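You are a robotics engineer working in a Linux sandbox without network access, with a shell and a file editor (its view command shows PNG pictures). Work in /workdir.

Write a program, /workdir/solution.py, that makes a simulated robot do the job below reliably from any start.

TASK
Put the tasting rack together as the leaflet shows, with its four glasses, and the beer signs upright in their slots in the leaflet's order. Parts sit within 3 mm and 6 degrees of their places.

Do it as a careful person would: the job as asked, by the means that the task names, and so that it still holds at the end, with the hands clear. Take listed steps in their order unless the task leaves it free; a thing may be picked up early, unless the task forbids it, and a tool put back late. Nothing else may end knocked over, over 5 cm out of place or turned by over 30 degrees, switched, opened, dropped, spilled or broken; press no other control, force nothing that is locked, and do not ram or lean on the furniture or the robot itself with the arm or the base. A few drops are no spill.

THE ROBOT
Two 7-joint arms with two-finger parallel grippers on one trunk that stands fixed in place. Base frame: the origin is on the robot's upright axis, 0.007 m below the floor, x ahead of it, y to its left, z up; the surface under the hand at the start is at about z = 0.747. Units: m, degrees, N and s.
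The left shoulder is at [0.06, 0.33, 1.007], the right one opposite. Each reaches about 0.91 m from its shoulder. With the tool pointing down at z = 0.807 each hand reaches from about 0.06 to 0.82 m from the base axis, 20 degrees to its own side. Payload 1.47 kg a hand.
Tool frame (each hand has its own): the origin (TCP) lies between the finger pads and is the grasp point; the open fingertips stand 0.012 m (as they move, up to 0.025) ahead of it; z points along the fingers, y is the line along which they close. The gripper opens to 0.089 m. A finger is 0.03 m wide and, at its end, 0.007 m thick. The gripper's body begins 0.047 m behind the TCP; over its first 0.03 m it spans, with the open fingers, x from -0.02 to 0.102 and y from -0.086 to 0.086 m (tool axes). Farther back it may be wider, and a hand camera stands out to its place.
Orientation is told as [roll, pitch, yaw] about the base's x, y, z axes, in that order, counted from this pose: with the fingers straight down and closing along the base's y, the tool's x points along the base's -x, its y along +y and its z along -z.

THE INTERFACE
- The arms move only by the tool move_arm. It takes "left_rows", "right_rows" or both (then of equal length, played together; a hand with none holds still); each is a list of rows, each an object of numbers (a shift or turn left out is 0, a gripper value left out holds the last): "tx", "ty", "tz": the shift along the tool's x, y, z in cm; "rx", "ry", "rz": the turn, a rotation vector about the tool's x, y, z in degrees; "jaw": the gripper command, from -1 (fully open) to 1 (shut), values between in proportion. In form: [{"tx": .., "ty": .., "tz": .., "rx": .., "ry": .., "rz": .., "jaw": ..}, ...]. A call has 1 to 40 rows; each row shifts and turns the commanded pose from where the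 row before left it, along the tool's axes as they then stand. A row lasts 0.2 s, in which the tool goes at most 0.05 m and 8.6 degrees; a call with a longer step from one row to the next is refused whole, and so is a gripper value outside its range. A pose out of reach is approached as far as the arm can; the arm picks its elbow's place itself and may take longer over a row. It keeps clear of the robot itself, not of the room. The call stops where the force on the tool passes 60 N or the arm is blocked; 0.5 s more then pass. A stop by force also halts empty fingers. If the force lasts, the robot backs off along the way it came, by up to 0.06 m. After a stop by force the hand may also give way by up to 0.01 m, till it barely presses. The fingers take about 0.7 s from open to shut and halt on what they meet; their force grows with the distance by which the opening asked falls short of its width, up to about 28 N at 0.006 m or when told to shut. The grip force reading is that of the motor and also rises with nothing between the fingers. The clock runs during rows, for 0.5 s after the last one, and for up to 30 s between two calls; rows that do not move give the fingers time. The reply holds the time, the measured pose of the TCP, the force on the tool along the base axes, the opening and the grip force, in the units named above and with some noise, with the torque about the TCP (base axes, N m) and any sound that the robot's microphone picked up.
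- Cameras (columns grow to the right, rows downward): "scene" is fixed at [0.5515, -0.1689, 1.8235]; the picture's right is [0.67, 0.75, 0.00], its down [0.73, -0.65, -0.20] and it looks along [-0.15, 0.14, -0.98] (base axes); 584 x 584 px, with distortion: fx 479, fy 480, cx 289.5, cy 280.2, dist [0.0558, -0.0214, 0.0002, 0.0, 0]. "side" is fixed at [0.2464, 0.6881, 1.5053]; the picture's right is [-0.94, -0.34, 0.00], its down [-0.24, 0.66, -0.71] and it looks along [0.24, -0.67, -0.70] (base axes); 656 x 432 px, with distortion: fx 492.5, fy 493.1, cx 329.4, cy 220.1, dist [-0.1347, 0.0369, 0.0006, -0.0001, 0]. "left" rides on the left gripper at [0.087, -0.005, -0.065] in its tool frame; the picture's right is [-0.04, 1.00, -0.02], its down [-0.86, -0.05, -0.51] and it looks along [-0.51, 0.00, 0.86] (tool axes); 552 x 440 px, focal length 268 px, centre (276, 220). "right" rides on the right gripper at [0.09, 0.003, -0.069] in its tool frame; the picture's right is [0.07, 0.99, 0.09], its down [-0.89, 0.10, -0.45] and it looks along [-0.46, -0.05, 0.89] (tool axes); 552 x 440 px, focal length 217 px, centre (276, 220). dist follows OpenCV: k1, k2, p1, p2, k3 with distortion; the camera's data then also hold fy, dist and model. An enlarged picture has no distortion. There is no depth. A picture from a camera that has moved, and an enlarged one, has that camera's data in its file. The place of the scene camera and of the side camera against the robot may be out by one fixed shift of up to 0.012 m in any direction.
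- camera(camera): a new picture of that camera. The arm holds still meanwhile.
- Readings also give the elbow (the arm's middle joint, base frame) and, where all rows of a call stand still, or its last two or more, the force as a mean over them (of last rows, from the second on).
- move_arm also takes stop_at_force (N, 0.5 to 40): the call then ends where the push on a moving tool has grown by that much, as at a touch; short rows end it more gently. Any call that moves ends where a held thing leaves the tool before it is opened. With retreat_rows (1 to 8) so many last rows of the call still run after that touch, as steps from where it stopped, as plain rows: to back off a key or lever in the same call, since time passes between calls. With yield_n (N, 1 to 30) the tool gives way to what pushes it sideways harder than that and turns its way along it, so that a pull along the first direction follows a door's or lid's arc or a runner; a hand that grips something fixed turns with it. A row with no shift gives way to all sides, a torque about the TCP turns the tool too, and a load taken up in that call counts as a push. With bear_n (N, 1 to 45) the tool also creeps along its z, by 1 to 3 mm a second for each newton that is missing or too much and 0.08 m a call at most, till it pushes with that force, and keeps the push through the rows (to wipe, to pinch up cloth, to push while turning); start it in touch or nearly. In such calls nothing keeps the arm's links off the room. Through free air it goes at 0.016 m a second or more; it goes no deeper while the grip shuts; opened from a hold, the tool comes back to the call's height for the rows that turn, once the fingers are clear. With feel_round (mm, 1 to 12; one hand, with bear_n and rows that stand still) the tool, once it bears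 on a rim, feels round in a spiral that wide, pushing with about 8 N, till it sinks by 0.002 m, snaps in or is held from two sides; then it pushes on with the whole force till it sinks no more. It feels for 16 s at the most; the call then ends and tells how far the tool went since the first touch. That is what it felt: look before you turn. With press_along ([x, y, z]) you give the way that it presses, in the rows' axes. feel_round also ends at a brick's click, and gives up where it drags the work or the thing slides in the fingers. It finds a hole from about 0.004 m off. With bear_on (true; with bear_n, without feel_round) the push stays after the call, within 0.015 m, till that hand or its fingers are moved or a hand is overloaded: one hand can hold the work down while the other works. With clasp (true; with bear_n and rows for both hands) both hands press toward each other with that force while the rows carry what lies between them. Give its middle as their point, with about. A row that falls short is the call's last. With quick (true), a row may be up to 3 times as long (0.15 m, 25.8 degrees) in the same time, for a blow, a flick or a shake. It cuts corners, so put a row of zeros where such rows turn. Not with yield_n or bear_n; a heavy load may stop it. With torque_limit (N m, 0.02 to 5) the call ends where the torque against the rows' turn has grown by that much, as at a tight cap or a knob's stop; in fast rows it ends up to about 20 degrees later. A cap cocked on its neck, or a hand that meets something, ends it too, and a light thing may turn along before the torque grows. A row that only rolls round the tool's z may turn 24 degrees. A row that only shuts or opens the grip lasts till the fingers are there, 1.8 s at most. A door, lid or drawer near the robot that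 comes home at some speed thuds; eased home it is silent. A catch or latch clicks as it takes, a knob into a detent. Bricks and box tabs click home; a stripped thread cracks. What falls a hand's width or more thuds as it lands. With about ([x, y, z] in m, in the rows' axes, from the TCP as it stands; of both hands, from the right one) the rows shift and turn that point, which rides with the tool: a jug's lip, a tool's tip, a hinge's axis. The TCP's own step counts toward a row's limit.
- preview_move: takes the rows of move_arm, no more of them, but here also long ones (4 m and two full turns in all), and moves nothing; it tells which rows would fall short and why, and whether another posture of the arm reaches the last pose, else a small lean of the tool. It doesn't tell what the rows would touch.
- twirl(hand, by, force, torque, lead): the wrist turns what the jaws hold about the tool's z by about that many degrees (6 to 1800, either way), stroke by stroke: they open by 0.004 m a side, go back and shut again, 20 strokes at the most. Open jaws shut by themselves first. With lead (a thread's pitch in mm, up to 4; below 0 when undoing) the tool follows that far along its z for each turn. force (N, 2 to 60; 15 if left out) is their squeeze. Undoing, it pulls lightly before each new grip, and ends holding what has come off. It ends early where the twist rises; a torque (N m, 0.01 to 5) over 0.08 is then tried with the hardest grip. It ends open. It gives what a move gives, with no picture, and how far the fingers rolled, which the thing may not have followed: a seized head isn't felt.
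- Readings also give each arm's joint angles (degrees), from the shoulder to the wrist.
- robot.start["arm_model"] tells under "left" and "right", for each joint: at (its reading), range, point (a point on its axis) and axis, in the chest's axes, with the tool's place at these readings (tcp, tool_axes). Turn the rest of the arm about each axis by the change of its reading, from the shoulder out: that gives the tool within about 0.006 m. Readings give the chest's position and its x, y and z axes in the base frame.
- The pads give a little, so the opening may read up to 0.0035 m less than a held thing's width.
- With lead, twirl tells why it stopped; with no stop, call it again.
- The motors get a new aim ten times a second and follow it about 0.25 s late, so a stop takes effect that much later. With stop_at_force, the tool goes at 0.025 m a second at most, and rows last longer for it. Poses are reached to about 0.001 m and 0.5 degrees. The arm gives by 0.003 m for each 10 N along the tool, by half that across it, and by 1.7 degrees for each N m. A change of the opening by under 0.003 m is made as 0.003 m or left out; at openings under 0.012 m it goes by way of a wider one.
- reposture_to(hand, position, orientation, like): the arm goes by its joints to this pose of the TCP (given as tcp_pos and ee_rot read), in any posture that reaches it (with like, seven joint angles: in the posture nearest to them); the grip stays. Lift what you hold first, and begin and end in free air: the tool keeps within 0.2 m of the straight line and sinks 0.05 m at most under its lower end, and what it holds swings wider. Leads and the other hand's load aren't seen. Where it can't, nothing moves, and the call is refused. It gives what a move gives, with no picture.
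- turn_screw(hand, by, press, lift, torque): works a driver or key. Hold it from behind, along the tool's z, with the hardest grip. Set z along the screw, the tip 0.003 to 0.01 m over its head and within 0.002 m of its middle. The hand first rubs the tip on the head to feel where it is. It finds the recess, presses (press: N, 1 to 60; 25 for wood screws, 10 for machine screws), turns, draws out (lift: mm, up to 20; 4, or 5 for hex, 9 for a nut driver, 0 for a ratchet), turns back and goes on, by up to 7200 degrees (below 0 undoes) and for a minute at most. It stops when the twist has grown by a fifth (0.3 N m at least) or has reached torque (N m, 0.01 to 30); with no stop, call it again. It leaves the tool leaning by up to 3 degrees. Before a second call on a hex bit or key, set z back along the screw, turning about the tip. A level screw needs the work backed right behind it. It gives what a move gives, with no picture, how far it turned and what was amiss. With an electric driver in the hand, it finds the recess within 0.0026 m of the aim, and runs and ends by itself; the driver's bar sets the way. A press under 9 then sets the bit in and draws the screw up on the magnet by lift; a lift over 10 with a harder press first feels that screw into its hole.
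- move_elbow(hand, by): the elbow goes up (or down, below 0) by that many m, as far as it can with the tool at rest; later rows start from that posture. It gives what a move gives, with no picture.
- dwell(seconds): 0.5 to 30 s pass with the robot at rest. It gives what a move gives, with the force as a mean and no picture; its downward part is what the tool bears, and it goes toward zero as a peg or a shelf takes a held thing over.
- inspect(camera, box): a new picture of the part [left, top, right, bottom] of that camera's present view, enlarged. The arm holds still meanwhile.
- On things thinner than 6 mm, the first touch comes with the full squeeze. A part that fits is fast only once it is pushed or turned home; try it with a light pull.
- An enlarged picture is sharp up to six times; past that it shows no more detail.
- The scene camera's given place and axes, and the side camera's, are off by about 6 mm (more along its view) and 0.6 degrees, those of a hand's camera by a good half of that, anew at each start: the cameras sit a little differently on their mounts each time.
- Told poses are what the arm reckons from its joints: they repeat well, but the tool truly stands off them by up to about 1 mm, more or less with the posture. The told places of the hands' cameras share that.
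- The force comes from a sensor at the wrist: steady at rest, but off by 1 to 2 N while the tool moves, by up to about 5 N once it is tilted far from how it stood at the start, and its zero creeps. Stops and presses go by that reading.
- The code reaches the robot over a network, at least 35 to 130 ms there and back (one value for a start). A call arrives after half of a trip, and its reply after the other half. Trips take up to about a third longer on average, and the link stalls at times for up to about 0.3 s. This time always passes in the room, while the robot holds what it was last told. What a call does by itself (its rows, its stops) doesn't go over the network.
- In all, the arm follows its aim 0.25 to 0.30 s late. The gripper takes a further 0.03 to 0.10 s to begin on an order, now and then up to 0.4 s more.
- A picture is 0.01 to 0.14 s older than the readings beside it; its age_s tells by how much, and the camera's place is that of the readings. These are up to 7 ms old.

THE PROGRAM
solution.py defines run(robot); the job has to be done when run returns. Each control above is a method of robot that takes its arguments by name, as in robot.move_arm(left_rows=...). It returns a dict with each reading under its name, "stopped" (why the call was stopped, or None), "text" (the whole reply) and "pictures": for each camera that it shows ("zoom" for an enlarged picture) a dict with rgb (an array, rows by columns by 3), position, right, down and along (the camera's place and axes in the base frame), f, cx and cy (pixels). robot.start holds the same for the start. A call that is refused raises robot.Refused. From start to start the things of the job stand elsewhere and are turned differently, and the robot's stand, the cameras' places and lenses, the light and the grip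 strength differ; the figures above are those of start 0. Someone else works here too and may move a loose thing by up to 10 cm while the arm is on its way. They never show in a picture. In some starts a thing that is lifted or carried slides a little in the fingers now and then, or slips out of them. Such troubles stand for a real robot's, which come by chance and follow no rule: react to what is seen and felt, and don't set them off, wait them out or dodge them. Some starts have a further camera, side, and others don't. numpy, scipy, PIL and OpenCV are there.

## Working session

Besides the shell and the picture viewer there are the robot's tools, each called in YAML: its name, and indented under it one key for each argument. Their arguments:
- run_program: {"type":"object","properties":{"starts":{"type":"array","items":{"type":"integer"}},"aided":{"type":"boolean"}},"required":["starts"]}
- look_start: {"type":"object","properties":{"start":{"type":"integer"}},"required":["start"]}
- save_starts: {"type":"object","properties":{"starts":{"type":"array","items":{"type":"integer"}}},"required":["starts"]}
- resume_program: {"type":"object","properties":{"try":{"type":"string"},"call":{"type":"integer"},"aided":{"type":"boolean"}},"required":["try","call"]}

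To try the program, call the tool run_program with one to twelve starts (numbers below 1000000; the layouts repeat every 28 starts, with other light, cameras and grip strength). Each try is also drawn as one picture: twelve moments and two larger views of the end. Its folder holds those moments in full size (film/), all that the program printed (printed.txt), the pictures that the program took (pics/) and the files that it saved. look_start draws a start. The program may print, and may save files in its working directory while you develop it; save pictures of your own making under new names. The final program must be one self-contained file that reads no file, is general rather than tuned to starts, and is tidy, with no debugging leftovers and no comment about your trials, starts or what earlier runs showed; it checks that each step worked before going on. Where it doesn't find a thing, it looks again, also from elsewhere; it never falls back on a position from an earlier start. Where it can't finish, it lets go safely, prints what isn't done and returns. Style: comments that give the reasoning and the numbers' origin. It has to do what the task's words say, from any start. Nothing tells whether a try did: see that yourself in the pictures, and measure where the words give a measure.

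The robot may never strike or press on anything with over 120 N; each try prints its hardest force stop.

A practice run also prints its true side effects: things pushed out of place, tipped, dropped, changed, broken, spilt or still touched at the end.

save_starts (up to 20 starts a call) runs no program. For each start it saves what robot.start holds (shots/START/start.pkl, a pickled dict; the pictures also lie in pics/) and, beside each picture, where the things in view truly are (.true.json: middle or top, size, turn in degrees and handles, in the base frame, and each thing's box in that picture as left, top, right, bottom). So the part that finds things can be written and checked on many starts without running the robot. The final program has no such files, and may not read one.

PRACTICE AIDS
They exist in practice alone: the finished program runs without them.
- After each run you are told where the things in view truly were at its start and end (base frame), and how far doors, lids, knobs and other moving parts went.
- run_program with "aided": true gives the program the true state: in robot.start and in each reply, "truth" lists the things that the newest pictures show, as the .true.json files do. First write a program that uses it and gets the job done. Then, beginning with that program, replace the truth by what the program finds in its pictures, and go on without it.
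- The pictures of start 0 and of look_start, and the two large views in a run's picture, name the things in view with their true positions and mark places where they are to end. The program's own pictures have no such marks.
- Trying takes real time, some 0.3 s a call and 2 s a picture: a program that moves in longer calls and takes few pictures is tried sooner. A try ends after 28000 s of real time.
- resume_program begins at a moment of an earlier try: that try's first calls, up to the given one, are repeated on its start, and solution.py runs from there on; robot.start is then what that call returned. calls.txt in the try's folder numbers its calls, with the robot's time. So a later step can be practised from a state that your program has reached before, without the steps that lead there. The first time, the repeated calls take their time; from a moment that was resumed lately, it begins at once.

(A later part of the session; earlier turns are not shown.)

```bash
cd /workdir && cat src/c_fit.py src/d_body.py
```

```text
# ---------------------------------------------------------------------------
# Pictures, and fitting shapes to their edges
# ---------------------------------------------------------------------------

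class Pose:
    """A frame that a fit may change."""

    def __init__(self, T=None):
        self.T = np.eye(4) if T is None else T


class Error(Pose):
    """A small correction of a told pose; a fit expects it to be nil."""


class Size:
    """Metres for each mm of the nominal shapes."""

    def __init__(self, unit_length=MM):
        self.mm = unit_length


class Body(Pose):
    SEEN = np.ones(6)           # the shifts and turns that show in a picture

    def __init__(self, name, shape, size, T=None):
        super().__init__(T)
        self.name, self.shape, self.size = name, shape, size

    def placed(self, boxes, T):
        return [(T @ frame(centre * self.size.mm), half * self.size.mm) for centre, half in boxes]

    def solids(self):
        return self.placed(self.shape.solids, self.T)

    def bulk(self, T=None):
        return self.placed(self.shape.solids + self.shape.keep_out, self.T if T is None else T)

    def corners(self, T=None):
        signs = np.array(list(itertools.product((-1, 1), repeat=3)))
        return np.concatenate([apply(box, signs * half) for box, half in self.bulk(T)])

    def at(self, x=0.0, y=0.0, z=0.0, degrees=0.0):
        """A frame on the body, given in nominal mm."""
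        return self.T @ flat(np.array([x, y, z]) * self.size.mm, degrees * DEG)


def solids_of(bodies):
    return [box for body in bodies for box in body.solids()]


class View:
    """A picture. `mount` corrects its camera's told place, `wobble` this picture's alone."""

    def __init__(self, picture, mount, wobble=None, screens=()):
        self.rgb = np.ascontiguousarray(picture["rgb"])
        self.smooth = cv2.GaussianBlur(self.rgb.astype(np.float32), (0, 0), 0.7)
        self.told = frame(picture["position"], Rotation.from_matrix(
            np.array([picture[k] for k in ("right", "down", "along")]).T).as_matrix())
        self.focal = np.array([picture["f"], picture.get("fy", picture["f"])], float)
        # The told centre counts from the picture's corner, arrays from the first pixel's middle.
        self.centre = np.array([picture["cx"], picture["cy"]], float) - 0.5
        self.distortion = picture.get("dist")
        self.extent = np.array(self.rgb.shape[1::-1])
        self.mount, self.wobble = mount, wobble or Error()
        self.screens = list(screens)                    # boxes round the robot's own parts
        self._derived = {}

    @property
    def T(self):
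        return self.told @ self.mount.T @ self.wobble.T

    def project(self, points):
        """Pixels of base-frame points; far outside for those that the lens cannot see."""
        local = apply(inverse(self.T), points)
        unseen = local[..., 2] < 0.01
        ray = local[..., :2] / np.maximum(local[..., 2:], 0.01)
        if self.distortion is not None:
            k1, k2, p1, p2, k3 = self.distortion
            x, y, r2 = ray[..., 0], ray[..., 1], dot(ray, ray)
            unseen = unseen | (r2 > 1.2)                # the polynomial folds back out there
            ray = ray * (1 + r2 * (k1 + r2 * (k2 + r2 * k3)))[..., None] + np.stack(
                [2 * p1 * x * y + p2 * (r2 + 2 * x * x), p1 * (r2 + 2 * y * y) + 2 * p2 * x * y], -1)
        return np.where(unseen[..., None], -1e4, ray * self.focal + self.centre)

    def shows(self, pixels, margin=0.0):
        return ((pixels >= margin) & (pixels <= self.extent - 1 - margin)).all(-1)

    def colours(self, pixels):
        grid = pixels.reshape(len(pixels), -1, 2).astype(np.float32)
        found = cv2.remap(self.smooth, grid, None, cv2.INTER_LINEAR, borderMode=cv2.BORDER_REPLICATE)
        return found.reshape(*pixels.shape[:-1], 3)

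    def clear(self):
        """The pixels that the robot does not cover."""
        if "clear" not in self._derived:
            grid = np.stack(np.meshgrid(*(np.arange(2, n, 4) for n in self.extent)), -1)
            far = apply(self.T, 2 * np.dstack([(grid - self.centre) / self.focal, np.ones(grid.shape[:2])]))
            covered = hidden(far.reshape(-1, 3), self.T[:3, 3], self.screens).reshape(grid.shape[:2])
            covered = cv2.dilate(covered.astype(np.uint8), np.ones((3, 3)))
            self._derived["clear"] = cv2.resize(covered, self.rgb.shape[1::-1]) == 0
        return self._derived["clear"]

    def edge_field(self):
        """For 12 directions of the normal: toward 1 on such an edge, below 0 on one across it."""
        if "edges" not in self._derived:
            soft = cv2.GaussianBlur(self.smooth, (0, 0), 0.8)
            soft -= cv2.GaussianBlur(soft, (0, 0), 6)   # shadows and stains have no sharp edges
            dx, dy = (cv2.Sobel(soft, -1, *order) for order in ((1, 0), (0, 1)))
            slope = np.array([norm(dx * np.cos(a) + dy * np.sin(a)) for a in np.arange(12) * np.pi / 12], np.float32)
            slope = slope ** 2 / (slope ** 2 + (3 * np.median(slope[:, ::3, ::3])) ** 2 + 1e-6)
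            self._derived["edges"] = (slope - np.roll(slope, 6, 0)).astype(np.float16)
        return self._derived["edges"]

    def sharp_field(self):
        """For 12 directions of the normal: toward 1 on a sharp edge that runs so, else toward 0."""
        def slopes(blur):
            dx, dy = (cv2.Sobel(cv2.GaussianBlur(self.smooth, (0, 0), blur), -1, *order) for order in ((1, 0), (0, 1)))
            return np.array([norm(dx * np.cos(a) + dy * np.sin(a)) for a in np.arange(12) * np.pi / 12], np.float32)

        if "sharp" not in self._derived:
            fine = slopes(0.9)
            sharp = np.maximum(fine - slopes(4), 0)     # shadows and stains are as steep when blurred
            sharp = sharp ** 2 / (sharp ** 2 + (3 * np.median(fine[:, ::3, ::3])) ** 2 + 1e-6)
            self._derived["sharp"] = (sharp * (fine / (fine.max(0) + 1e-6)) ** 8).astype(np.float16)
        return self._derived["sharp"]


def hidden(points, eye, boxes):
    """Which points have one of the boxes (frame, half size) between them and the eye."""
    result = np.zeros(len(points), bool)
    for T, half in boxes:
        back = inverse(T)
        start = apply(back, points)
        way = apply(back, eye) - start + 1e-12
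        inner = half - 0.45 * MM                        # so that a box does not hide its own edges
        low, high = (-inner - start) / way, (inner - start) / way
        enter = np.minimum(low, high).max(1)
        leave = np.maximum(low, high).min(1)
        result |= (enter < leave) & (leave > 0) & (enter < 1)
    return result


def outline(view, body, others=(), piece=12):
    """A body's edges as this picture should show them, in pieces about `piece` pixels long.

    Returns each piece's middle (body frame), its sample pixels, its normal in the picture,
    how many pixels off the true edge may lie, and the number of pieces on its edge.
    """
    mm, eye = body.size.mm, view.T[:3, 3]
    local_eye = apply(inverse(body.T), eye) / mm
    length = 2 ** (np.clip(round(2 * np.log2(piece * norm(local_eye) / view.focal[0])), 0, 8) / 2)
    taps, normals, widths, bevel, edge = body.shape.pieces(length, local_eye)
    sight, per_mm = unit(local_eye - taps[:, 2]), view.focal[0] / norm(local_eye - taps[:, 2])
    facing = dot(normals, sight[:, None])
    # A face seen almost edge-on has its two edges too near each other to be told apart.
    across = facing * widths * per_mm[:, None]
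    keep = (across > 3).any(1) & ~((across > 0.7) & (across <= 3)).any(1)
    # A rounded edge shows where the line of sight grazes it, or else as a soft crease.
    diagonal, crease = normals.sum(1), (facing > 0).all(1)
    graze = unit(np.cross(taps[:, -1] - taps[:, 0], sight))
    graze = np.where(crease[:, None], unit(diagonal), graze * np.sign(dot(graze, diagonal))[:, None])
    taps = (taps + (bevel[:, None] * (graze - diagonal))[:, None]) * mm
    doubt = np.hypot(0.3, (0.1 + 0.25 * bevel * crease) * per_mm)   # from blur, and from the shape's error
    pixels = view.project(apply(body.T, taps))
    along = pixels[:, -1] - pixels[:, 0]
    keep &= view.shows(pixels, 3).all(1) & (norm(along) > 1.5)
    keep[keep] = ~hidden(apply(body.T, taps[keep, 2]), eye, view.screens + solids_of({body, *others}))
    return (taps[keep, 2], pixels[keep], unit(along[keep, ::-1] * [1, -1]), doubt[keep],
            np.bincount(edge[keep])[edge[keep]])


class Edges:
    """How strongly a picture shows an edge at each offset across each piece of an outline."""

    def __init__(self, view, body, others, reach):
        self.view, self.body, self.reach = view, body, reach
        self.points, pixels, self.normals, self.doubt, fellows = outline(view, body, others)
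        self.count = len(self.points)
        self.pixels = pixels[:, 2]
        # Each piece has noise of its own (0.5 pixels), but the doubt is shared by a whole edge,
        # so that a long edge tells little more than a short one.
        self.weight = 1 / (0.5 ** 2 + np.minimum(fellows, 10) * self.doubt ** 2)
        if not self.count:
            return
        steps = np.arange(-reach - 2, reach + 3)
        grid = pixels[:, :, None] + steps[:, None] * self.normals[:, None, None]
        profile = view.colours(grid).mean(1)
        slope = norm(profile[:, 2:] - profile[:, :-2])
        # Most offsets show no edge, so their slope measures the picture's grain.
        grain = max(np.percentile(slope, 35), 0.5)
        slope *= view.shows(grid[:, 2, 1:-1], 1)
        before, here, after = slope[:, :-2], slope[:, 1:-1], slope[:, 2:]
        peak = (here >= before) & (here > after)
        bend = np.minimum(before - 2 * here + after, -1e-6)
        self.offsets = steps[2:-2] + np.where(peak, (before - after) / (2 * bend), 0)
        excess = np.maximum(here / grain - 1.8, 0) * peak
        self.strength = excess / (excess + 2.5)

    def slopes(self, unknown):
        """Pixels that each piece moves across itself for a unit change of an unknown."""
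        to_camera = inverse(self.view.T) @ self.body.T
        seen = apply(to_camera, self.points)
        scaled = self.normals * self.view.focal / seen[:, 2:]
        gradient = np.c_[scaled, -dot(scaled, seen[:, :2]) / seen[:, 2]]
        in_body = gradient @ to_camera[:3, :3]
        if unknown is self.body:
            return np.c_[in_body, np.cross(self.points, in_body)]
        if unknown is self.view.mount or unknown is self.view.wobble:
            return -np.c_[gradient, np.cross(seen, gradient)]
        if unknown is self.body.size:
            return dot(in_body, self.points)[:, None]
        return np.zeros((self.count, 1 if isinstance(unknown, Size) else 6))

    def matched(self):
        """For each piece, whether the picture has an edge right on it."""
        if not self.count:
            return np.zeros(0, bool)
        return (self.strength * (np.abs(self.offsets) < 0.9 + self.doubt[:, None])).max(1) > 0.2


def support(views, body, others=()):
    """The share of a body's visible edges that the pictures confirm, and their number."""
    found = [Edges(view, body, others, 12) for view in views]
    count = sum(edges.count for edges in found)
    if not count:
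        return 0.0, 0
    weight = np.sqrt(np.concatenate([edges.weight for edges in found]))
    return np.concatenate([edges.matched() for edges in found]) @ weight / weight.sum(), count


def best_guess(strength, slopes, weight, origin, reach, rng):
    """Search the whole prior for the step that puts the most pieces on edges.

    Steps are in standard deviations. A crowd of guesses is scored on blurred edges, and the
    best breed a tighter crowd on sharper ones, so that a near, wrong edge does not trap the fit.
    """
    rows = np.arange(len(strength))
    offsets = np.arange(-reach, reach + 1)
    metric = np.linalg.eigh(slopes.T @ slopes / len(slopes))
    pixels_per_unit = np.sqrt(np.maximum(metric[0], 1e-9))
    crowd = rng.normal(size=(1500, len(origin))) * 1.2 - origin
    crowd[0] = 0
    blur = max(pixels_per_unit.max() / 4, 1.5)
    while True:
        kernel = np.exp(-0.5 * ((offsets[:, None] - offsets) / blur) ** 2)
        # A high power mean acts as a maximum: two edges side by side count no more than one.
        table = np.pad((strength ** 4 @ kernel ** 4) ** 0.25, ((0, 0), (1, 1)))
        index = np.clip(np.rint(crowd @ slopes.T).astype(int) + reach + 1, 0, 2 * reach + 2)
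        score = table[rows, index] @ weight / weight.sum() - 0.004 * dot(crowd + origin, crowd + origin)
        best = crowd[np.argsort(-score)[:40]]
        if blur <= 1.0:
            return best[0]
        scatter = np.minimum(0.6 * blur / pixels_per_unit, 0.5)
        young = np.repeat(best, 15, 0)
        crowd = np.r_[best, young + (rng.normal(size=young.shape) * scatter) @ metric[1].T]
        blur = max(blur * 0.75, 1.0)


def fit(views, bodies, priors, others=(), search=True, rounds=3):
    """Change the unknowns in `priors` (Pose or Size: its spread) till the bodies fit the pictures."""
    rng = np.random.default_rng(0)
    priors = {unknown: np.atleast_1d(sigma) for unknown, sigma in priors.items()}
    sigma = np.concatenate(list(priors.values()))
    free = sigma > 0
    total = np.concatenate([six_of(unknown.T) if isinstance(unknown, Error) else 0 * s
                            for unknown, s in priors.items()])[free] / sigma[free]
    others = [*others, *bodies]

    def measure(reach):
        found = [Edges(view, body, others, reach) for view in views for body in bodies]
        found = [edges for edges in found if edges.count]
        if not found:
            return None
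        slopes = np.concatenate([np.hstack([edges.slopes(u) for u in priors]) for edges in found])
        return [(slopes * sigma)[:, free]] + [np.concatenate([getattr(edges, name) for edges in found])
                                              for name in ("strength", "offsets", "weight")]

    for round_number in range(rounds):
        measured = measure(10)
        if measured is None:
            return
        step = np.zeros(len(total))
        if search and round_number == 0:
            reach = int(np.clip(2.5 * np.percentile(norm(measured[0]), 90), 10, 110))
            slopes, strength, _, weight = measured = measure(reach)
            some = slice(None, None, len(slopes) // 400 + 1)
            step = best_guess(strength[some], slopes[some], np.sqrt(weight[some]), total, reach, rng)
        slopes, strength, offsets, weight = measured
        rows = np.arange(len(strength))
        for window in (3.0, 2.2, 1.6, 1.2, 0.9, 0.9) if round_number < rounds - 1 else (1.2, 0.9, 0.7, 0.7):
            closeness = strength * np.exp(-0.5 * ((offsets - (slopes @ step)[:, None]) / window) ** 2)
            nearest = closeness.argmax(1)
            weighted = slopes.T * closeness[rows, nearest] * weight
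            step = np.linalg.solve(weighted @ slopes + np.eye(len(total)),
                                   weighted @ offsets[rows, nearest] - total)
        total += step
        change = np.zeros(len(sigma))
        change[free] = step * sigma[free]
        for unknown, part in zip(priors, np.split(change, np.cumsum([len(s) for s in priors.values()]))):
            if isinstance(unknown, Size):
                unknown.mm *= 1 + part[0]
            else:
                unknown.T = unknown.T @ nudge(part)


# ---------------------------------------------------------------------------
# The robot's own shape and reach
# ---------------------------------------------------------------------------

OPEN = 0.0888
FINGERS_DOWN = frame(rotation=np.diag([-1.0, 1.0, -1.0]))


def fingertip(width):
    """How far the tips stand ahead of the TCP: they swing on 55 mm links, from 12 to 25 mm."""
    return np.sqrt(0.055 ** 2 - (width / 2 - 0.009) ** 2) - 0.0299


def span(T, x, y, z):
    """The box (frame, half size) over these three ranges of a frame."""
    limits = np.array([x, y, z], float)
    return T @ frame(limits.mean(1)), np.abs(limits[:, 1] - limits[:, 0]) / 2


def finger_boxes(tool, width):
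    """A finger in steps from its rounded tip: from and to (mm behind the tip), half its width, its thickness."""
    steps = np.array([(0, 3, 12, 7), (3, 16, 16, 7), (16, 38, 16, 12.5), (38, 49, 16, 24), (49, 100, 16, 42)]) * MM
    tip = fingertip(width)
    return [span(tool, (-half, half), (side * width / 2, side * (width / 2 + thick)), (tip - far, tip - near))
            for side in (-1, 1) for near, far, half, thick in steps]


def palm_boxes(tool):
    """The gripper's body, which narrows toward the fingers."""
    return [span(tool, (-0.027, 0.027), (-0.05, 0.05), (-0.075, -0.044)),
            span(tool, (-0.04, 0.04), (-0.055, 0.055), (-0.16, -0.075))]


def hand_boxes(tool, width):
    """The gripper with the camera, its bracket and the wrist."""
    return finger_boxes(tool, width) + palm_boxes(tool) + [
        span(tool, (0.07, 0.115), (-0.024, 0.024), (-0.105, -0.05)),
        span(tool, (0.04, 0.09), (-0.012, 0.012), (-0.16, -0.09)),
        span(tool, (-0.045, 0.045), (-0.045, 0.045), (-0.3, -0.16))]


def skin(boxes):
    """Points on the faces of the boxes, closer together on small ones."""
    points = []
    for T, half in boxes:
        gap = max(half.max() / 3, 0.004)
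        axes = [np.linspace(-1, 1, int(np.ceil(2 * h / gap)) + 1) for h in half]
        grid = np.stack(np.meshgrid(*axes), -1).reshape(-1, 3)
        points.append(apply(T, grid[np.abs(grid).max(1) == 1] * half))
    return np.concatenate(points)


def box_distance(points, box):
    """Distance from a box, below 0 inside it."""
    beyond = np.abs(apply(inverse(box[0]), points)) - box[1]
    return norm(np.maximum(beyond, 0)) + np.minimum(beyond.max(-1), 0)


class Posture:
    """How an arm stands for a tool pose, with its elbow up unless the elbow is given.

    Link lengths are those of robot.start["arm_model"]. The arm's bulk is a chain of balls.
    """

    UPPER, FORE, WRIST_ASIDE, WRIST_BEHIND = 0.2977, 0.3512, 0.076, 0.247
    STRETCHED = 0.647
    HAND = (((0, 0, -0.11), 0.06), ((0, 0.04, -0.025), 0.05), ((0, -0.04, -0.025), 0.05), ((0.09, 0, -0.08), 0.04))

    def __init__(self, shoulder, tool, elbow=None):
        axis = tool[:3, 2]
        top = tool[:3, 3] - self.WRIST_BEHIND * axis
        back = shoulder - top
        for _ in range(3):                              # the wrist's offset follows the forearm
            aside = unit(back - dot(back, axis) * axis)
            wrist = top + self.WRIST_ASIDE * aside
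            self.reach = norm(wrist - shoulder)
            way = unit(wrist - shoulder)
            ahead = (self.UPPER ** 2 - self.FORE ** 2 + self.reach ** 2) / (2 * self.reach)
            ahead = np.clip(ahead, -self.UPPER, self.UPPER)
            raised = shoulder + ahead * way + np.sqrt(self.UPPER ** 2 - ahead ** 2) * unit(Z - way[2] * way)
            self.elbow = raised if elbow is None else elbow
            # The forearm's axis runs 13 degrees above the line from the wrist to the elbow.
            line = unit(self.elbow - wrist)
            back = line + np.tan(13 * DEG) * unit(way - dot(way, line) * line)
        self.bend = np.arccos(np.clip(-dot(unit(back), axis), -1, 1))
        # The last joint is at one stop or the other (0, 360 degrees) with the camera on the forearm's side.
        self.spin = np.arctan2(dot(aside, tool[:3, 1]), dot(aside, tool[:3, 0])) % (2 * np.pi)
        self.from_stop = abs(wrap(self.spin))
        self.folded_over = dot(aside, way) > 0.3
        out = unit(np.cross(self.elbow - shoulder, way)) * np.sign(shoulder[1])
        fore = wrist - self.elbow
        self.links = [(shoulder - 0.04 * out, 0.09), ((shoulder + self.elbow) / 2, 0.07), (self.elbow, 0.07),
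                      (self.elbow - 0.06 * out, 0.06), (self.elbow + 0.06 * out, 0.06),
                      (self.elbow + 0.3 * fore + 0.06 * out, 0.06), (self.elbow + 0.35 * fore, 0.07),
                      (self.elbow + 0.68 * fore + 0.07 * out, 0.06), (wrist + 0.07 * out, 0.06),
                      (wrist, 0.06), (top, 0.055), (top + 0.07 * axis, 0.045)]
        hand = [(apply(tool, centre), radius) for centre, radius in self.HAND]
        self.centres, self.radii = (np.array(column) for column in zip(*self.links, *hand))

    def boxes(self):
        return [(frame(centre), np.full(3, radius)) for centre, radius in self.links]

    def gap(self, other):
        """The least distance between two arms."""
        return (norm(self.centres[:, None] - other.centres) - self.radii[:, None] - other.radii).min()

    def possible(self):
        """Short of full stretch and full fold, a straight wrist and the last joint's stop."""
        return (0.22 < self.reach < self.STRETCHED - 0.009 and self.bend > 15 * DEG and self.from_stop > 25 * DEG
                and not self.folded_over)
```

```bash
cd /workdir && cat src/e_find.py
```

```text
# ---------------------------------------------------------------------------
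# Finding things whose place is not known yet
# ---------------------------------------------------------------------------

TABLE_ABOUT = 0.742                                    # as told, to within about 1 cm
CELL = 0.004
# The table is mapped over all that the arms can reach, and a little more.
GROUND = np.stack(np.meshgrid(np.arange(0.05, 1.2, CELL), np.arange(-0.9, 0.95, CELL), indexing="ij"), -1)


def at_height(places, z):
    return np.concatenate([places, np.full((*places.shape[:-1], 1), z)], -1)


def from_above(view, z):
    """A picture laid onto the level z: log colours relative to the table's, and where it is valid."""
    points = at_height(GROUND, z)
    pixels = view.project(points)
    seen = view.shows(pixels)
    coarse = hidden(points[::2, ::2].reshape(-1, 3), view.T[:3, 3], view.screens)
    coarse = cv2.dilate(coarse.reshape(points[::2, ::2].shape[:2]).astype(np.uint8), np.ones((3, 3)))
    seen &= cv2.resize(coarse, seen.shape[::-1], interpolation=cv2.INTER_NEAREST) == 0
    return np.log(view.colours(pixels) + 5) - table_colour(view), seen


def table_colour(view):
    """The table's log colour: most of the space in front of the robot is bare table."""
    places = np.stack(np.meshgrid(np.linspace(0.28, 0.72, 30), np.linspace(-0.45, 0.55, 60)), -1).reshape(-1, 2)
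    points = at_height(places, TABLE_ABOUT)
    pixels = view.project(points)
    pixels = pixels[view.shows(pixels) & ~hidden(points, view.T[:3, 3], view.screens)]
    if len(pixels) < 20:
        return np.median(np.log(view.smooth + 5), (0, 1))
    colours = np.log(view.colours(pixels) + 5)
    warmth = colours[:, 0] - colours[:, 2]
    return np.median(colours[warmth <= np.percentile(warmth, 15) + 0.3], 0)   # without wood and paper


def wood_map(views, z, table):
    """1 where the pictures show wood at the level z, -1 where they don't, 0 where none sees it."""
    total, count = 0.0, 0
    for view in views:
        colour, seen = from_above(view, z)
        # Wood is redder than the table, or much brighter where a lamp glares on it.
        red = colour[..., 0] - colour[..., 1]
        glare = colour.mean(-1)
        total += np.clip(np.maximum((red - 0.25) / 0.08, (glare - 0.6) / 0.2), -1, 1) * seen
        count += seen
    on_table = box_distance(at_height(GROUND, z), table) < -0.01     # the floor is reddish too
    return np.where(on_table, total / np.maximum(count, 1), -1).astype(np.float32)


def stamp(body):
    """A flat thing from above: above 0 on it, below 0 round it and in its holes."""
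    reach = np.arange(-72, 73) * CELL / body.size.mm
    grid = np.stack(np.meshgrid(reach, reach, indexing="ij"), -1)
    inside = np.any([(np.abs(grid - centre[:2]) < half[:2]).all(-1) for centre, half in body.shape.solids], 0)
    around = cv2.dilate(inside.astype(np.uint8), np.ones((9, 9))) > 0
    for centre, radius, *_ in body.shape.rings:
        inside &= norm(grid - centre[:2]) > radius
    around &= ~inside
    return (inside / inside.sum() - around / around.sum()).astype(np.float32) / 2


def distinct(guesses, count, apart, turned=np.inf):
    """The best few of the (score, frame) guesses that are not the same guess."""
    kept = []
    for score, T in sorted(guesses, key=lambda guess: -guess[0]):
        steps = [six_of(inverse(other) @ T) for _, other in kept]
        if all(norm(step[:3]) > apart or norm(step[3:]) > turned for step in steps):
            kept.append((score, T))
            if len(kept) == count:
                break
    return kept


def peaks(score, count):
    """The indices of a map's highest local maxima."""
    found = map(tuple, np.argwhere((score == cv2.dilate(score, np.ones((9, 9)))) & (score > 0)))
    return sorted(found, key=lambda peak: -score[peak])[:count]


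def stamp_guesses(wood, body, z, period):
    """The level frames at which a flat thing's stamp fits the wood best."""
    pattern, guesses = stamp(body), []
    for degrees in range(0, period, 3):
        turned = cv2.warpAffine(pattern, cv2.getRotationMatrix2D((72, 72), degrees, 1), pattern.shape)
        score = cv2.filter2D(wood, -1, turned, borderType=cv2.BORDER_CONSTANT)
        best = np.unravel_index(score.argmax(), score.shape)
        guesses.append((score[best], flat([*GROUND[best], z], degrees * DEG)))
    return distinct(guesses, 5, 0.04, 15 * DEG)


def shaded(views, boxes, margin=0.004):
    """The pictures, with what these boxes cover counted as unseen."""
    copies = [copy.copy(view) for view in views]
    for view in copies:
        view.screens = view.screens + [(T, half + margin) for T, half in boxes]
    return copies


def evolve(rate, low, high, scatter):
    """The figures, about within these limits, that rate best: the best of a random crowd breed ever closer copies."""
    rng = np.random.default_rng(0)
    crowd = rng.uniform(low, high, (15000, len(low)))
    for generation in range(12):
        best = crowd[np.argsort(-rate(crowd))[:50]]
        crowd = np.r_[best, np.repeat(best, 20, 0) + rng.normal(size=(1000, len(low))) * scatter * 0.8 ** generation]
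    return np.median(best, 0)


def leaflet_guess(views, table_z):
    """The frame and the size at which the sheet covers bright paper and ends with it."""
    half, high = SHEET[0] / 2, SHEET[1]
    across, up = np.linspace(-half + 12, half - 12, 12), np.linspace(14, high - 50, 6)
    paper = [(x, y) for x in across for y in (14, 160, 243)] + [(x, y) for x in across[[0, -1]] for y in up]
    other = [(x, y) for x in across for y in (-14, high + 14)] + [(x, y) for x in (-half - 14, half + 14) for y in up]
    other += [(x, 67) for x in (-70, -45, -20, 5, 75, 105, 135, 165)] + [(-170, 201)]   # the dark drawings
    spots = np.array(paper + other, float)
    expected = np.r_[np.full(len(paper), 0.5 / len(paper)), np.full(len(other), -0.5 / len(other))]
    # Paper is far brighter than the table even in blue, unlike wood and the walls.
    maps = [np.clip(((np.log(view.smooth + 5) - table_colour(view))[..., 2] - 0.3) / 0.15, -1, 1) for view in views]

    def rate(crowd):
        x, y, yaw, mm = crowd.T[..., None]
        right, back = spots[:, 0] * mm, spots[:, 1] * mm * np.cos(SHEET_LEAN)
        points = np.stack([x + right * np.cos(yaw) - back * np.sin(yaw), y + right * np.sin(yaw) + back * np.cos(yaw),
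                           table_z + 0.005 + back * np.tan(SHEET_LEAN)], -1)
        score = 0.0
        for view, bright in zip(views, maps):
            pixels = np.rint(view.project(points)).astype(int)
            shown = view.shows(pixels)
            column, row = (pixels * shown[..., None]).transpose(2, 0, 1)
            score += (bright[row, column] * (shown & view.clear()[row, column])) @ expected
        return score

    # It faces the robot (yaw -90 degrees), give or take 50.
    x, y, yaw, mm = evolve(rate, (0.4, -0.6, -140 * DEG, 0.8 * MM), (1.0, 0.6, -40 * DEG, 1.15 * MM),
                           (0.03, 0.03, 6 * DEG, 0.06 * MM))
    return flat([x, y, table_z + 0.005], yaw) @ turn(X * SHEET_LEAN), mm


def table_box(views, z):
    """A tall box over the table's top. The room's walls may begin right at its edges."""
    votes = 0
    for view in views:
        colour, seen = from_above(view, z)
        plain = (np.abs(colour[..., 0] - colour[..., 2]) < 0.2) & (colour.mean(-1) > -0.6)
        votes += seen * np.where(plain, 2, -1)          # a shadow in one picture does not end the table
    # The rectangle is taken that holds the most table and the least else; what no picture shows counts a little against.
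    worth, results = np.sign(votes).ravel() - 0.03, []
    for yaw in np.arange(-25, 25, 0.5) * DEG:
        cells = np.rint(GROUND.reshape(-1, 2) @ turn(Z * yaw)[:2, :2] / CELL).astype(int).T
        limits = np.array([(0.35, 0.65), (-0.3, 0.3)]) / CELL
        for axis in (0, 1, 0, 1):
            within = (cells[1 - axis] > limits[1 - axis, 0]) & (cells[1 - axis] < limits[1 - axis, 1])
            total = np.cumsum(np.bincount(cells[axis] - cells[axis].min(), worth * within))
            last = (total - np.minimum.accumulate(total)).argmax()
            first = total[:last + 1].argmin()
            limits[axis] = np.array([first, last]) + cells[axis].min() + 0.5
        results.append((total[last] - total[first], span(flat(Z * z, yaw), *limits * CELL, (-2, 2))))
    return best_of(results)[1]


def scan(view, body, shifts):
    """How well the picture's edges match the body after each of these small shifts.

    Returns the summed match and the share of the outline that is in sight.
    """
    bare = copy.copy(view)
    bare.screens, bare.extent, bare.centre = [], view.extent + 400, view.centre + 200
    points, _, normals, *_ = outline(bare, body, piece=7)
    if len(points) < 8:
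        return np.zeros(len(shifts)), np.zeros(len(shifts))
    some = slice(None, None, len(points) // 64 + 1)
    heading = np.rint(np.arctan2(normals[some, 1], normals[some, 0]) / np.pi * 12).astype(int) % 12
    pixels = np.rint(view.project(apply(body.T, points[some]) + shifts[:, None])).astype(int)
    shown = view.shows(pixels)
    column, row = (pixels * shown[..., None]).transpose(2, 0, 1)
    shown &= view.clear()[row, column]
    return (view.edge_field()[heading, row, column] * shown).mean(1), shown.mean(1)


def scan_guesses(views, body, middle, radius, free, count):
    """The best frames for a round body that stands on the level of `middle`, within `radius` of it.

    The outline changes with the place, so the ground is scanned in tiles of 6 cm. The pictures
    may disagree by a step of 2.5 mm. `free` tells at which places the body could be.
    """
    step, side = 0.0025, 24
    tiles = int(np.ceil(2 * radius / (step * side)))
    line = (np.arange(tiles * side) - (tiles * side - 1) / 2) * step
    places = at_height(np.stack(np.meshgrid(line, line, indexing="ij"), -1), 0.0) + middle
    allowed = free(places)
    match, sight = np.zeros((2, len(views), *allowed.shape), np.float32)
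    for i, j in itertools.product(range(0, tiles * side, side), repeat=2):
        tile = np.s_[i:i + side, j:j + side]
        if allowed[tile].any():
            body.T = frame(places[tile].mean((0, 1)))
            shifts = places[tile].reshape(-1, 3) - body.T[:3, 3]
            for k, view in enumerate(views):
                match[k][tile], sight[k][tile] = np.reshape(scan(view, body, shifts), (2, side, side))
    match = sum(cv2.dilate(layer, np.ones((3, 3))) + 0.2 * layer for layer in match) / 1.2
    score = match / (sight.sum(0) + 0.7) * allowed
    return distinct([(score[peak], frame(places[peak])) for peak in peaks(score, 3 * count)], count, 0.03)


def strange_edges(view, bodies):
    """A picture's sharp edges, without those that the robot and the known things account for."""
    known, eye = (~view.clear()).astype(np.uint8), view.T[:3, 3]
    solids = solids_of(bodies)

    def drawable(points):
        pixels = np.rint(view.project(points)).astype(np.int32)
        return pixels[(np.abs(pixels) < 5000).all((1, 2))]

    for body in bodies:
        if body.shape.lines:
            taps = apply(body.T, body.shape.pieces(8, apply(inverse(body.T), eye) / body.size.mm)[0] * body.size.mm)
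            cv2.polylines(known, drawable(taps[~hidden(taps[:, 2], eye, solids)]), False, 1, 6)
        for T, half in body.placed(body.shape.patterned, body.T):
            pixels = drawable(skin([(T, half + 0.003)])[:, None])
            if len(pixels):
                cv2.fillConvexPoly(known, cv2.convexHull(pixels), 1)
    return view.sharp_field().astype(np.float32) ** 2 * (known == 0)


def busy_map(views, fields, z, radius):
    """How much the pictures agree that something lies at the level z. Edges must cross: glare runs one way only."""
    total, count, points = 0.0, 0.5, at_height(GROUND, z)
    for view, field in zip(views, fields):
        pixels = view.project(points)
        seen = cv2.remap(view.clear().astype(np.uint8), pixels.astype(np.float32), None, cv2.INTER_NEAREST)
        per_cell = (view.focal[0] * CELL / norm(points - view.T[:3, 3])).astype(np.float32)
        layers = np.array([cv2.GaussianBlur(cv2.remap(cv2.blur(layer, (5, 5)), pixels.astype(np.float32), None,
                                                      cv2.INTER_LINEAR) * per_cell, (0, 0), 0.7 * radius / CELL)
                           for layer in field])
        total += sum((layers * np.roll(layers, k, 0)).sum(0) for k in (4, 5, 6)) ** 0.25 * seen
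        count += seen
    return (total / count).astype(np.float32)


def widened(field, pixels):
    """An edge field in which each edge reaches so many pixels further. Lettering runs every way, and counts less."""
    size = 2 * int(pixels / 2 + 0.5) + 1
    wide = np.array([cv2.blur(cv2.dilate(layer, np.ones((size + 2, size + 2))), (size, size)) for layer in field])
    return wide * (1 - 0.6 * np.roll(wide, 6, 0))


def tumbled_guesses(views, fields, part, spot):
    """Frames in which a part's outline fits the edges, as it rests on the level of `spot`, near that.

    Crowds of guesses are bred on ever sharper edges: one for each face that the part can rest on,
    one that begins turned as it was last, and one that leans anyhow. Each gives its best.
    """
    rng, count = np.random.default_rng(0), 3000
    middle, radius = part.middle * part.size.mm, part.extent().max() / 2
    taps, normals = Shape.pieces(part.shape, round(np.sqrt(5 * radius / MM)), None)[:2]
    ends = taps[:, [0, -1]] * part.size.mm - middle

    def rate(turns, feet, wide_fields):
        matrices = turns.as_matrix()
        points = (ends.reshape(-1, 3) @ matrices.transpose(0, 2, 1)).reshape(len(feet), *ends.shape)
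        centres = feet - Z * points[..., 2].min((1, 2))[:, None]
        score = 0.0
        for view, field in zip(views, wide_fields):
            sight = ((view.T[:3, 3] - centres)[:, None] @ matrices)[:, 0]
            first, last = np.moveaxis(view.project(points + centres[:, None, None]), 2, 0)
            # Only the silhouette counts: the edges between a face that is seen and one that is not.
            weight = norm(last - first) * ((sight @ normals[:, 0].T > 0) != (sight @ normals[:, 1].T > 0))
            heading = np.rint(np.arctan2(*((last - first) * (1, -1)).transpose(2, 0, 1)) / np.pi * 12).astype(int) % 12
            pixels = np.rint((first + last) / 2).astype(int)
            shown = view.shows(pixels)
            column, row = (pixels * shown[..., None]).transpose(2, 0, 1)
            score += dot(field[heading, row, column] * shown, weight) / (weight.sum(1) + 1e-6)
        return score / len(views), centres

    # A crowd is its turns, about which of its own axes these may change, and its places.
    feet = spot + rng.normal(size=(count, 3)) * (1, 1, 0) * 0.45 * radius
    headings = Rotation.from_rotvec(rng.uniform(0, 2 * np.pi, (count, 1)) * Z)
    crowds = [(headings * Rotation.from_rotvec(rest * DEG), turn(rest * DEG)[2, :3], feet) for rest in part.RESTS]
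    last = Rotation.from_rotvec(rng.normal(size=(count, 3)) * 8 * DEG) * Rotation.from_matrix(part.T[:3, :3])
    crowds += [(last, 1, feet), (Rotation.random(count, 0), 1, feet)]
    for blur in np.geomspace(0.003 + radius / 30, 0.001, 8):
        wide_fields = [widened(field, blur * view.focal[0] / norm(view.T[:3, 3] - spot))
                       for view, field in zip(views, fields)]
        guesses = []
        for k, (turns, free, feet) in enumerate(crowds):
            score, centres = rate(turns, feet, wide_fields)
            parents = np.tile(np.argsort(-score)[:50], 16)
            best = parents[0]
            guesses.append((score[best], frame(centres[best], turns[best].as_matrix()) @ frame(-middle)))
            steps = rng.normal(size=(len(parents), 6)) * part.loose(blur / MM) * np.linspace(0, 1, len(parents))[:, None]
            crowds[k] = (turns[parents] * Rotation.from_rotvec(steps[:, 3:] * free), free,
                         feet[parents] + steps[:, :3] * (1, 1, 0.3))
    return guesses


def drawn_signs(view, leaflet):
    """The four signs' colours in the leaflet's drawing, from the handle on; None if it is not made out."""
    corners = np.array(DRAWING, float)
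    sides = np.roll(corners, -1, 0) - corners
    rim, inward = corners + sides * np.array([0.2, 0.5, 0.8])[:, None, None], unit(sides[:, ::-1] * (-1, 1))

    def colours(warps, spots):
        """The sheet's place is known roughly, so the drawing may seem shifted, stretched and sheared."""
        spots = spots.reshape(-1, 2)
        moved = spots + warps[:, None, :2] + (spots - corners.mean(0)) @ warps[:, 2:].reshape(-1, 2, 2)
        return view.colours(view.project(apply(leaflet.T, at_height(moved, 0.0) * leaflet.size.mm)))

    def rate(warps):
        """The drawn wood has far less blue than the paper. Across 4 mm, a shadow changes that little."""
        paper, wood = (np.log(colours(warps, rim + mm * inward)[..., 2] + 3) for mm in (-2, 2))
        return np.clip((paper - wood) / 0.5, -1, 1).mean(1)

    limits = np.array([30, 40, 0.08, 0.08, 0.08, 0.08])
    warp = evolve(rate, -limits, limits, (2, 2, 0.03, 0.03, 0.03, 0.03))[None]
    if rate(warp)[0] < 0.8:
        return None
    patch = np.array(list(itertools.product(range(-4, 5), range(-3, 4))))
    return np.array([np.median(colours(warp, middle + patch)[0], 0) for middle in DRAWN_SIGNS])


def top_colour(view, sign, bodies):
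    """The colour of a sign's uppermost face, which the lamps light evenly; None if it is out of sight."""
    up = sign.T[2, :3]
    spots = np.array([(x, 0, z) for x in np.linspace(-0.8, 0.8, 9) for z in np.linspace(-0.8, 0.8, 5)])
    spots[:, np.abs(up).argmax()] = np.sign(up[np.abs(up).argmax()])
    box, half = sign.solids()[0]
    points = apply(box, spots * half)
    pixels = view.project(points)
    shown = view.shows(pixels) & ~hidden(points, view.T[:3, 3], view.screens + solids_of(bodies))
    return np.median(view.colours(pixels[shown]), 0) if shown.mean() > 0.5 else None


def lettering_height(view, sign, bodies):
    """How far above a sign's middle its lettering lies, weighed by how well the picture shows that.

    The lettering is centred on the part that shows in a slot.
    """
    box, half = sign.solids()[0]
    heights, eye = np.linspace(-0.85, 0.85, 60), apply(inverse(box), view.T[:3, 3])
    spots = apply(box, np.array([[(x, np.sign(eye[1]), z) for x in np.linspace(-0.8, 0.8, 60)] for z in heights]) * half)
    face = view.colours(view.project(spots)).sum(-1)
    # Along a row of letters the brightness changes quickly, under a shadow slowly.
    busy = (face - cv2.blur(face, (15, 1))).std(1)
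    lettered = heights[busy >= busy.min() + 0.45 * np.ptp(busy)]
    free = in_sight(view, spots.reshape(-1, 3), solids_of(bodies))
    return np.clip((lettered.min() + lettered.max()) / 2, -0.2, 0.2) * free ** 4 * abs(eye[1]) / norm(eye) ** 3


def tints(colours):
    """Red against green, green against blue and lightness, each relative to the set's."""
    red, green, blue = np.log(colours + 12).T
    features = np.c_[red - green, 0.7 * (green - blue), 0.25 * (red + green)]
    features -= features.mean(0)
    return features / np.linalg.norm(features)
```

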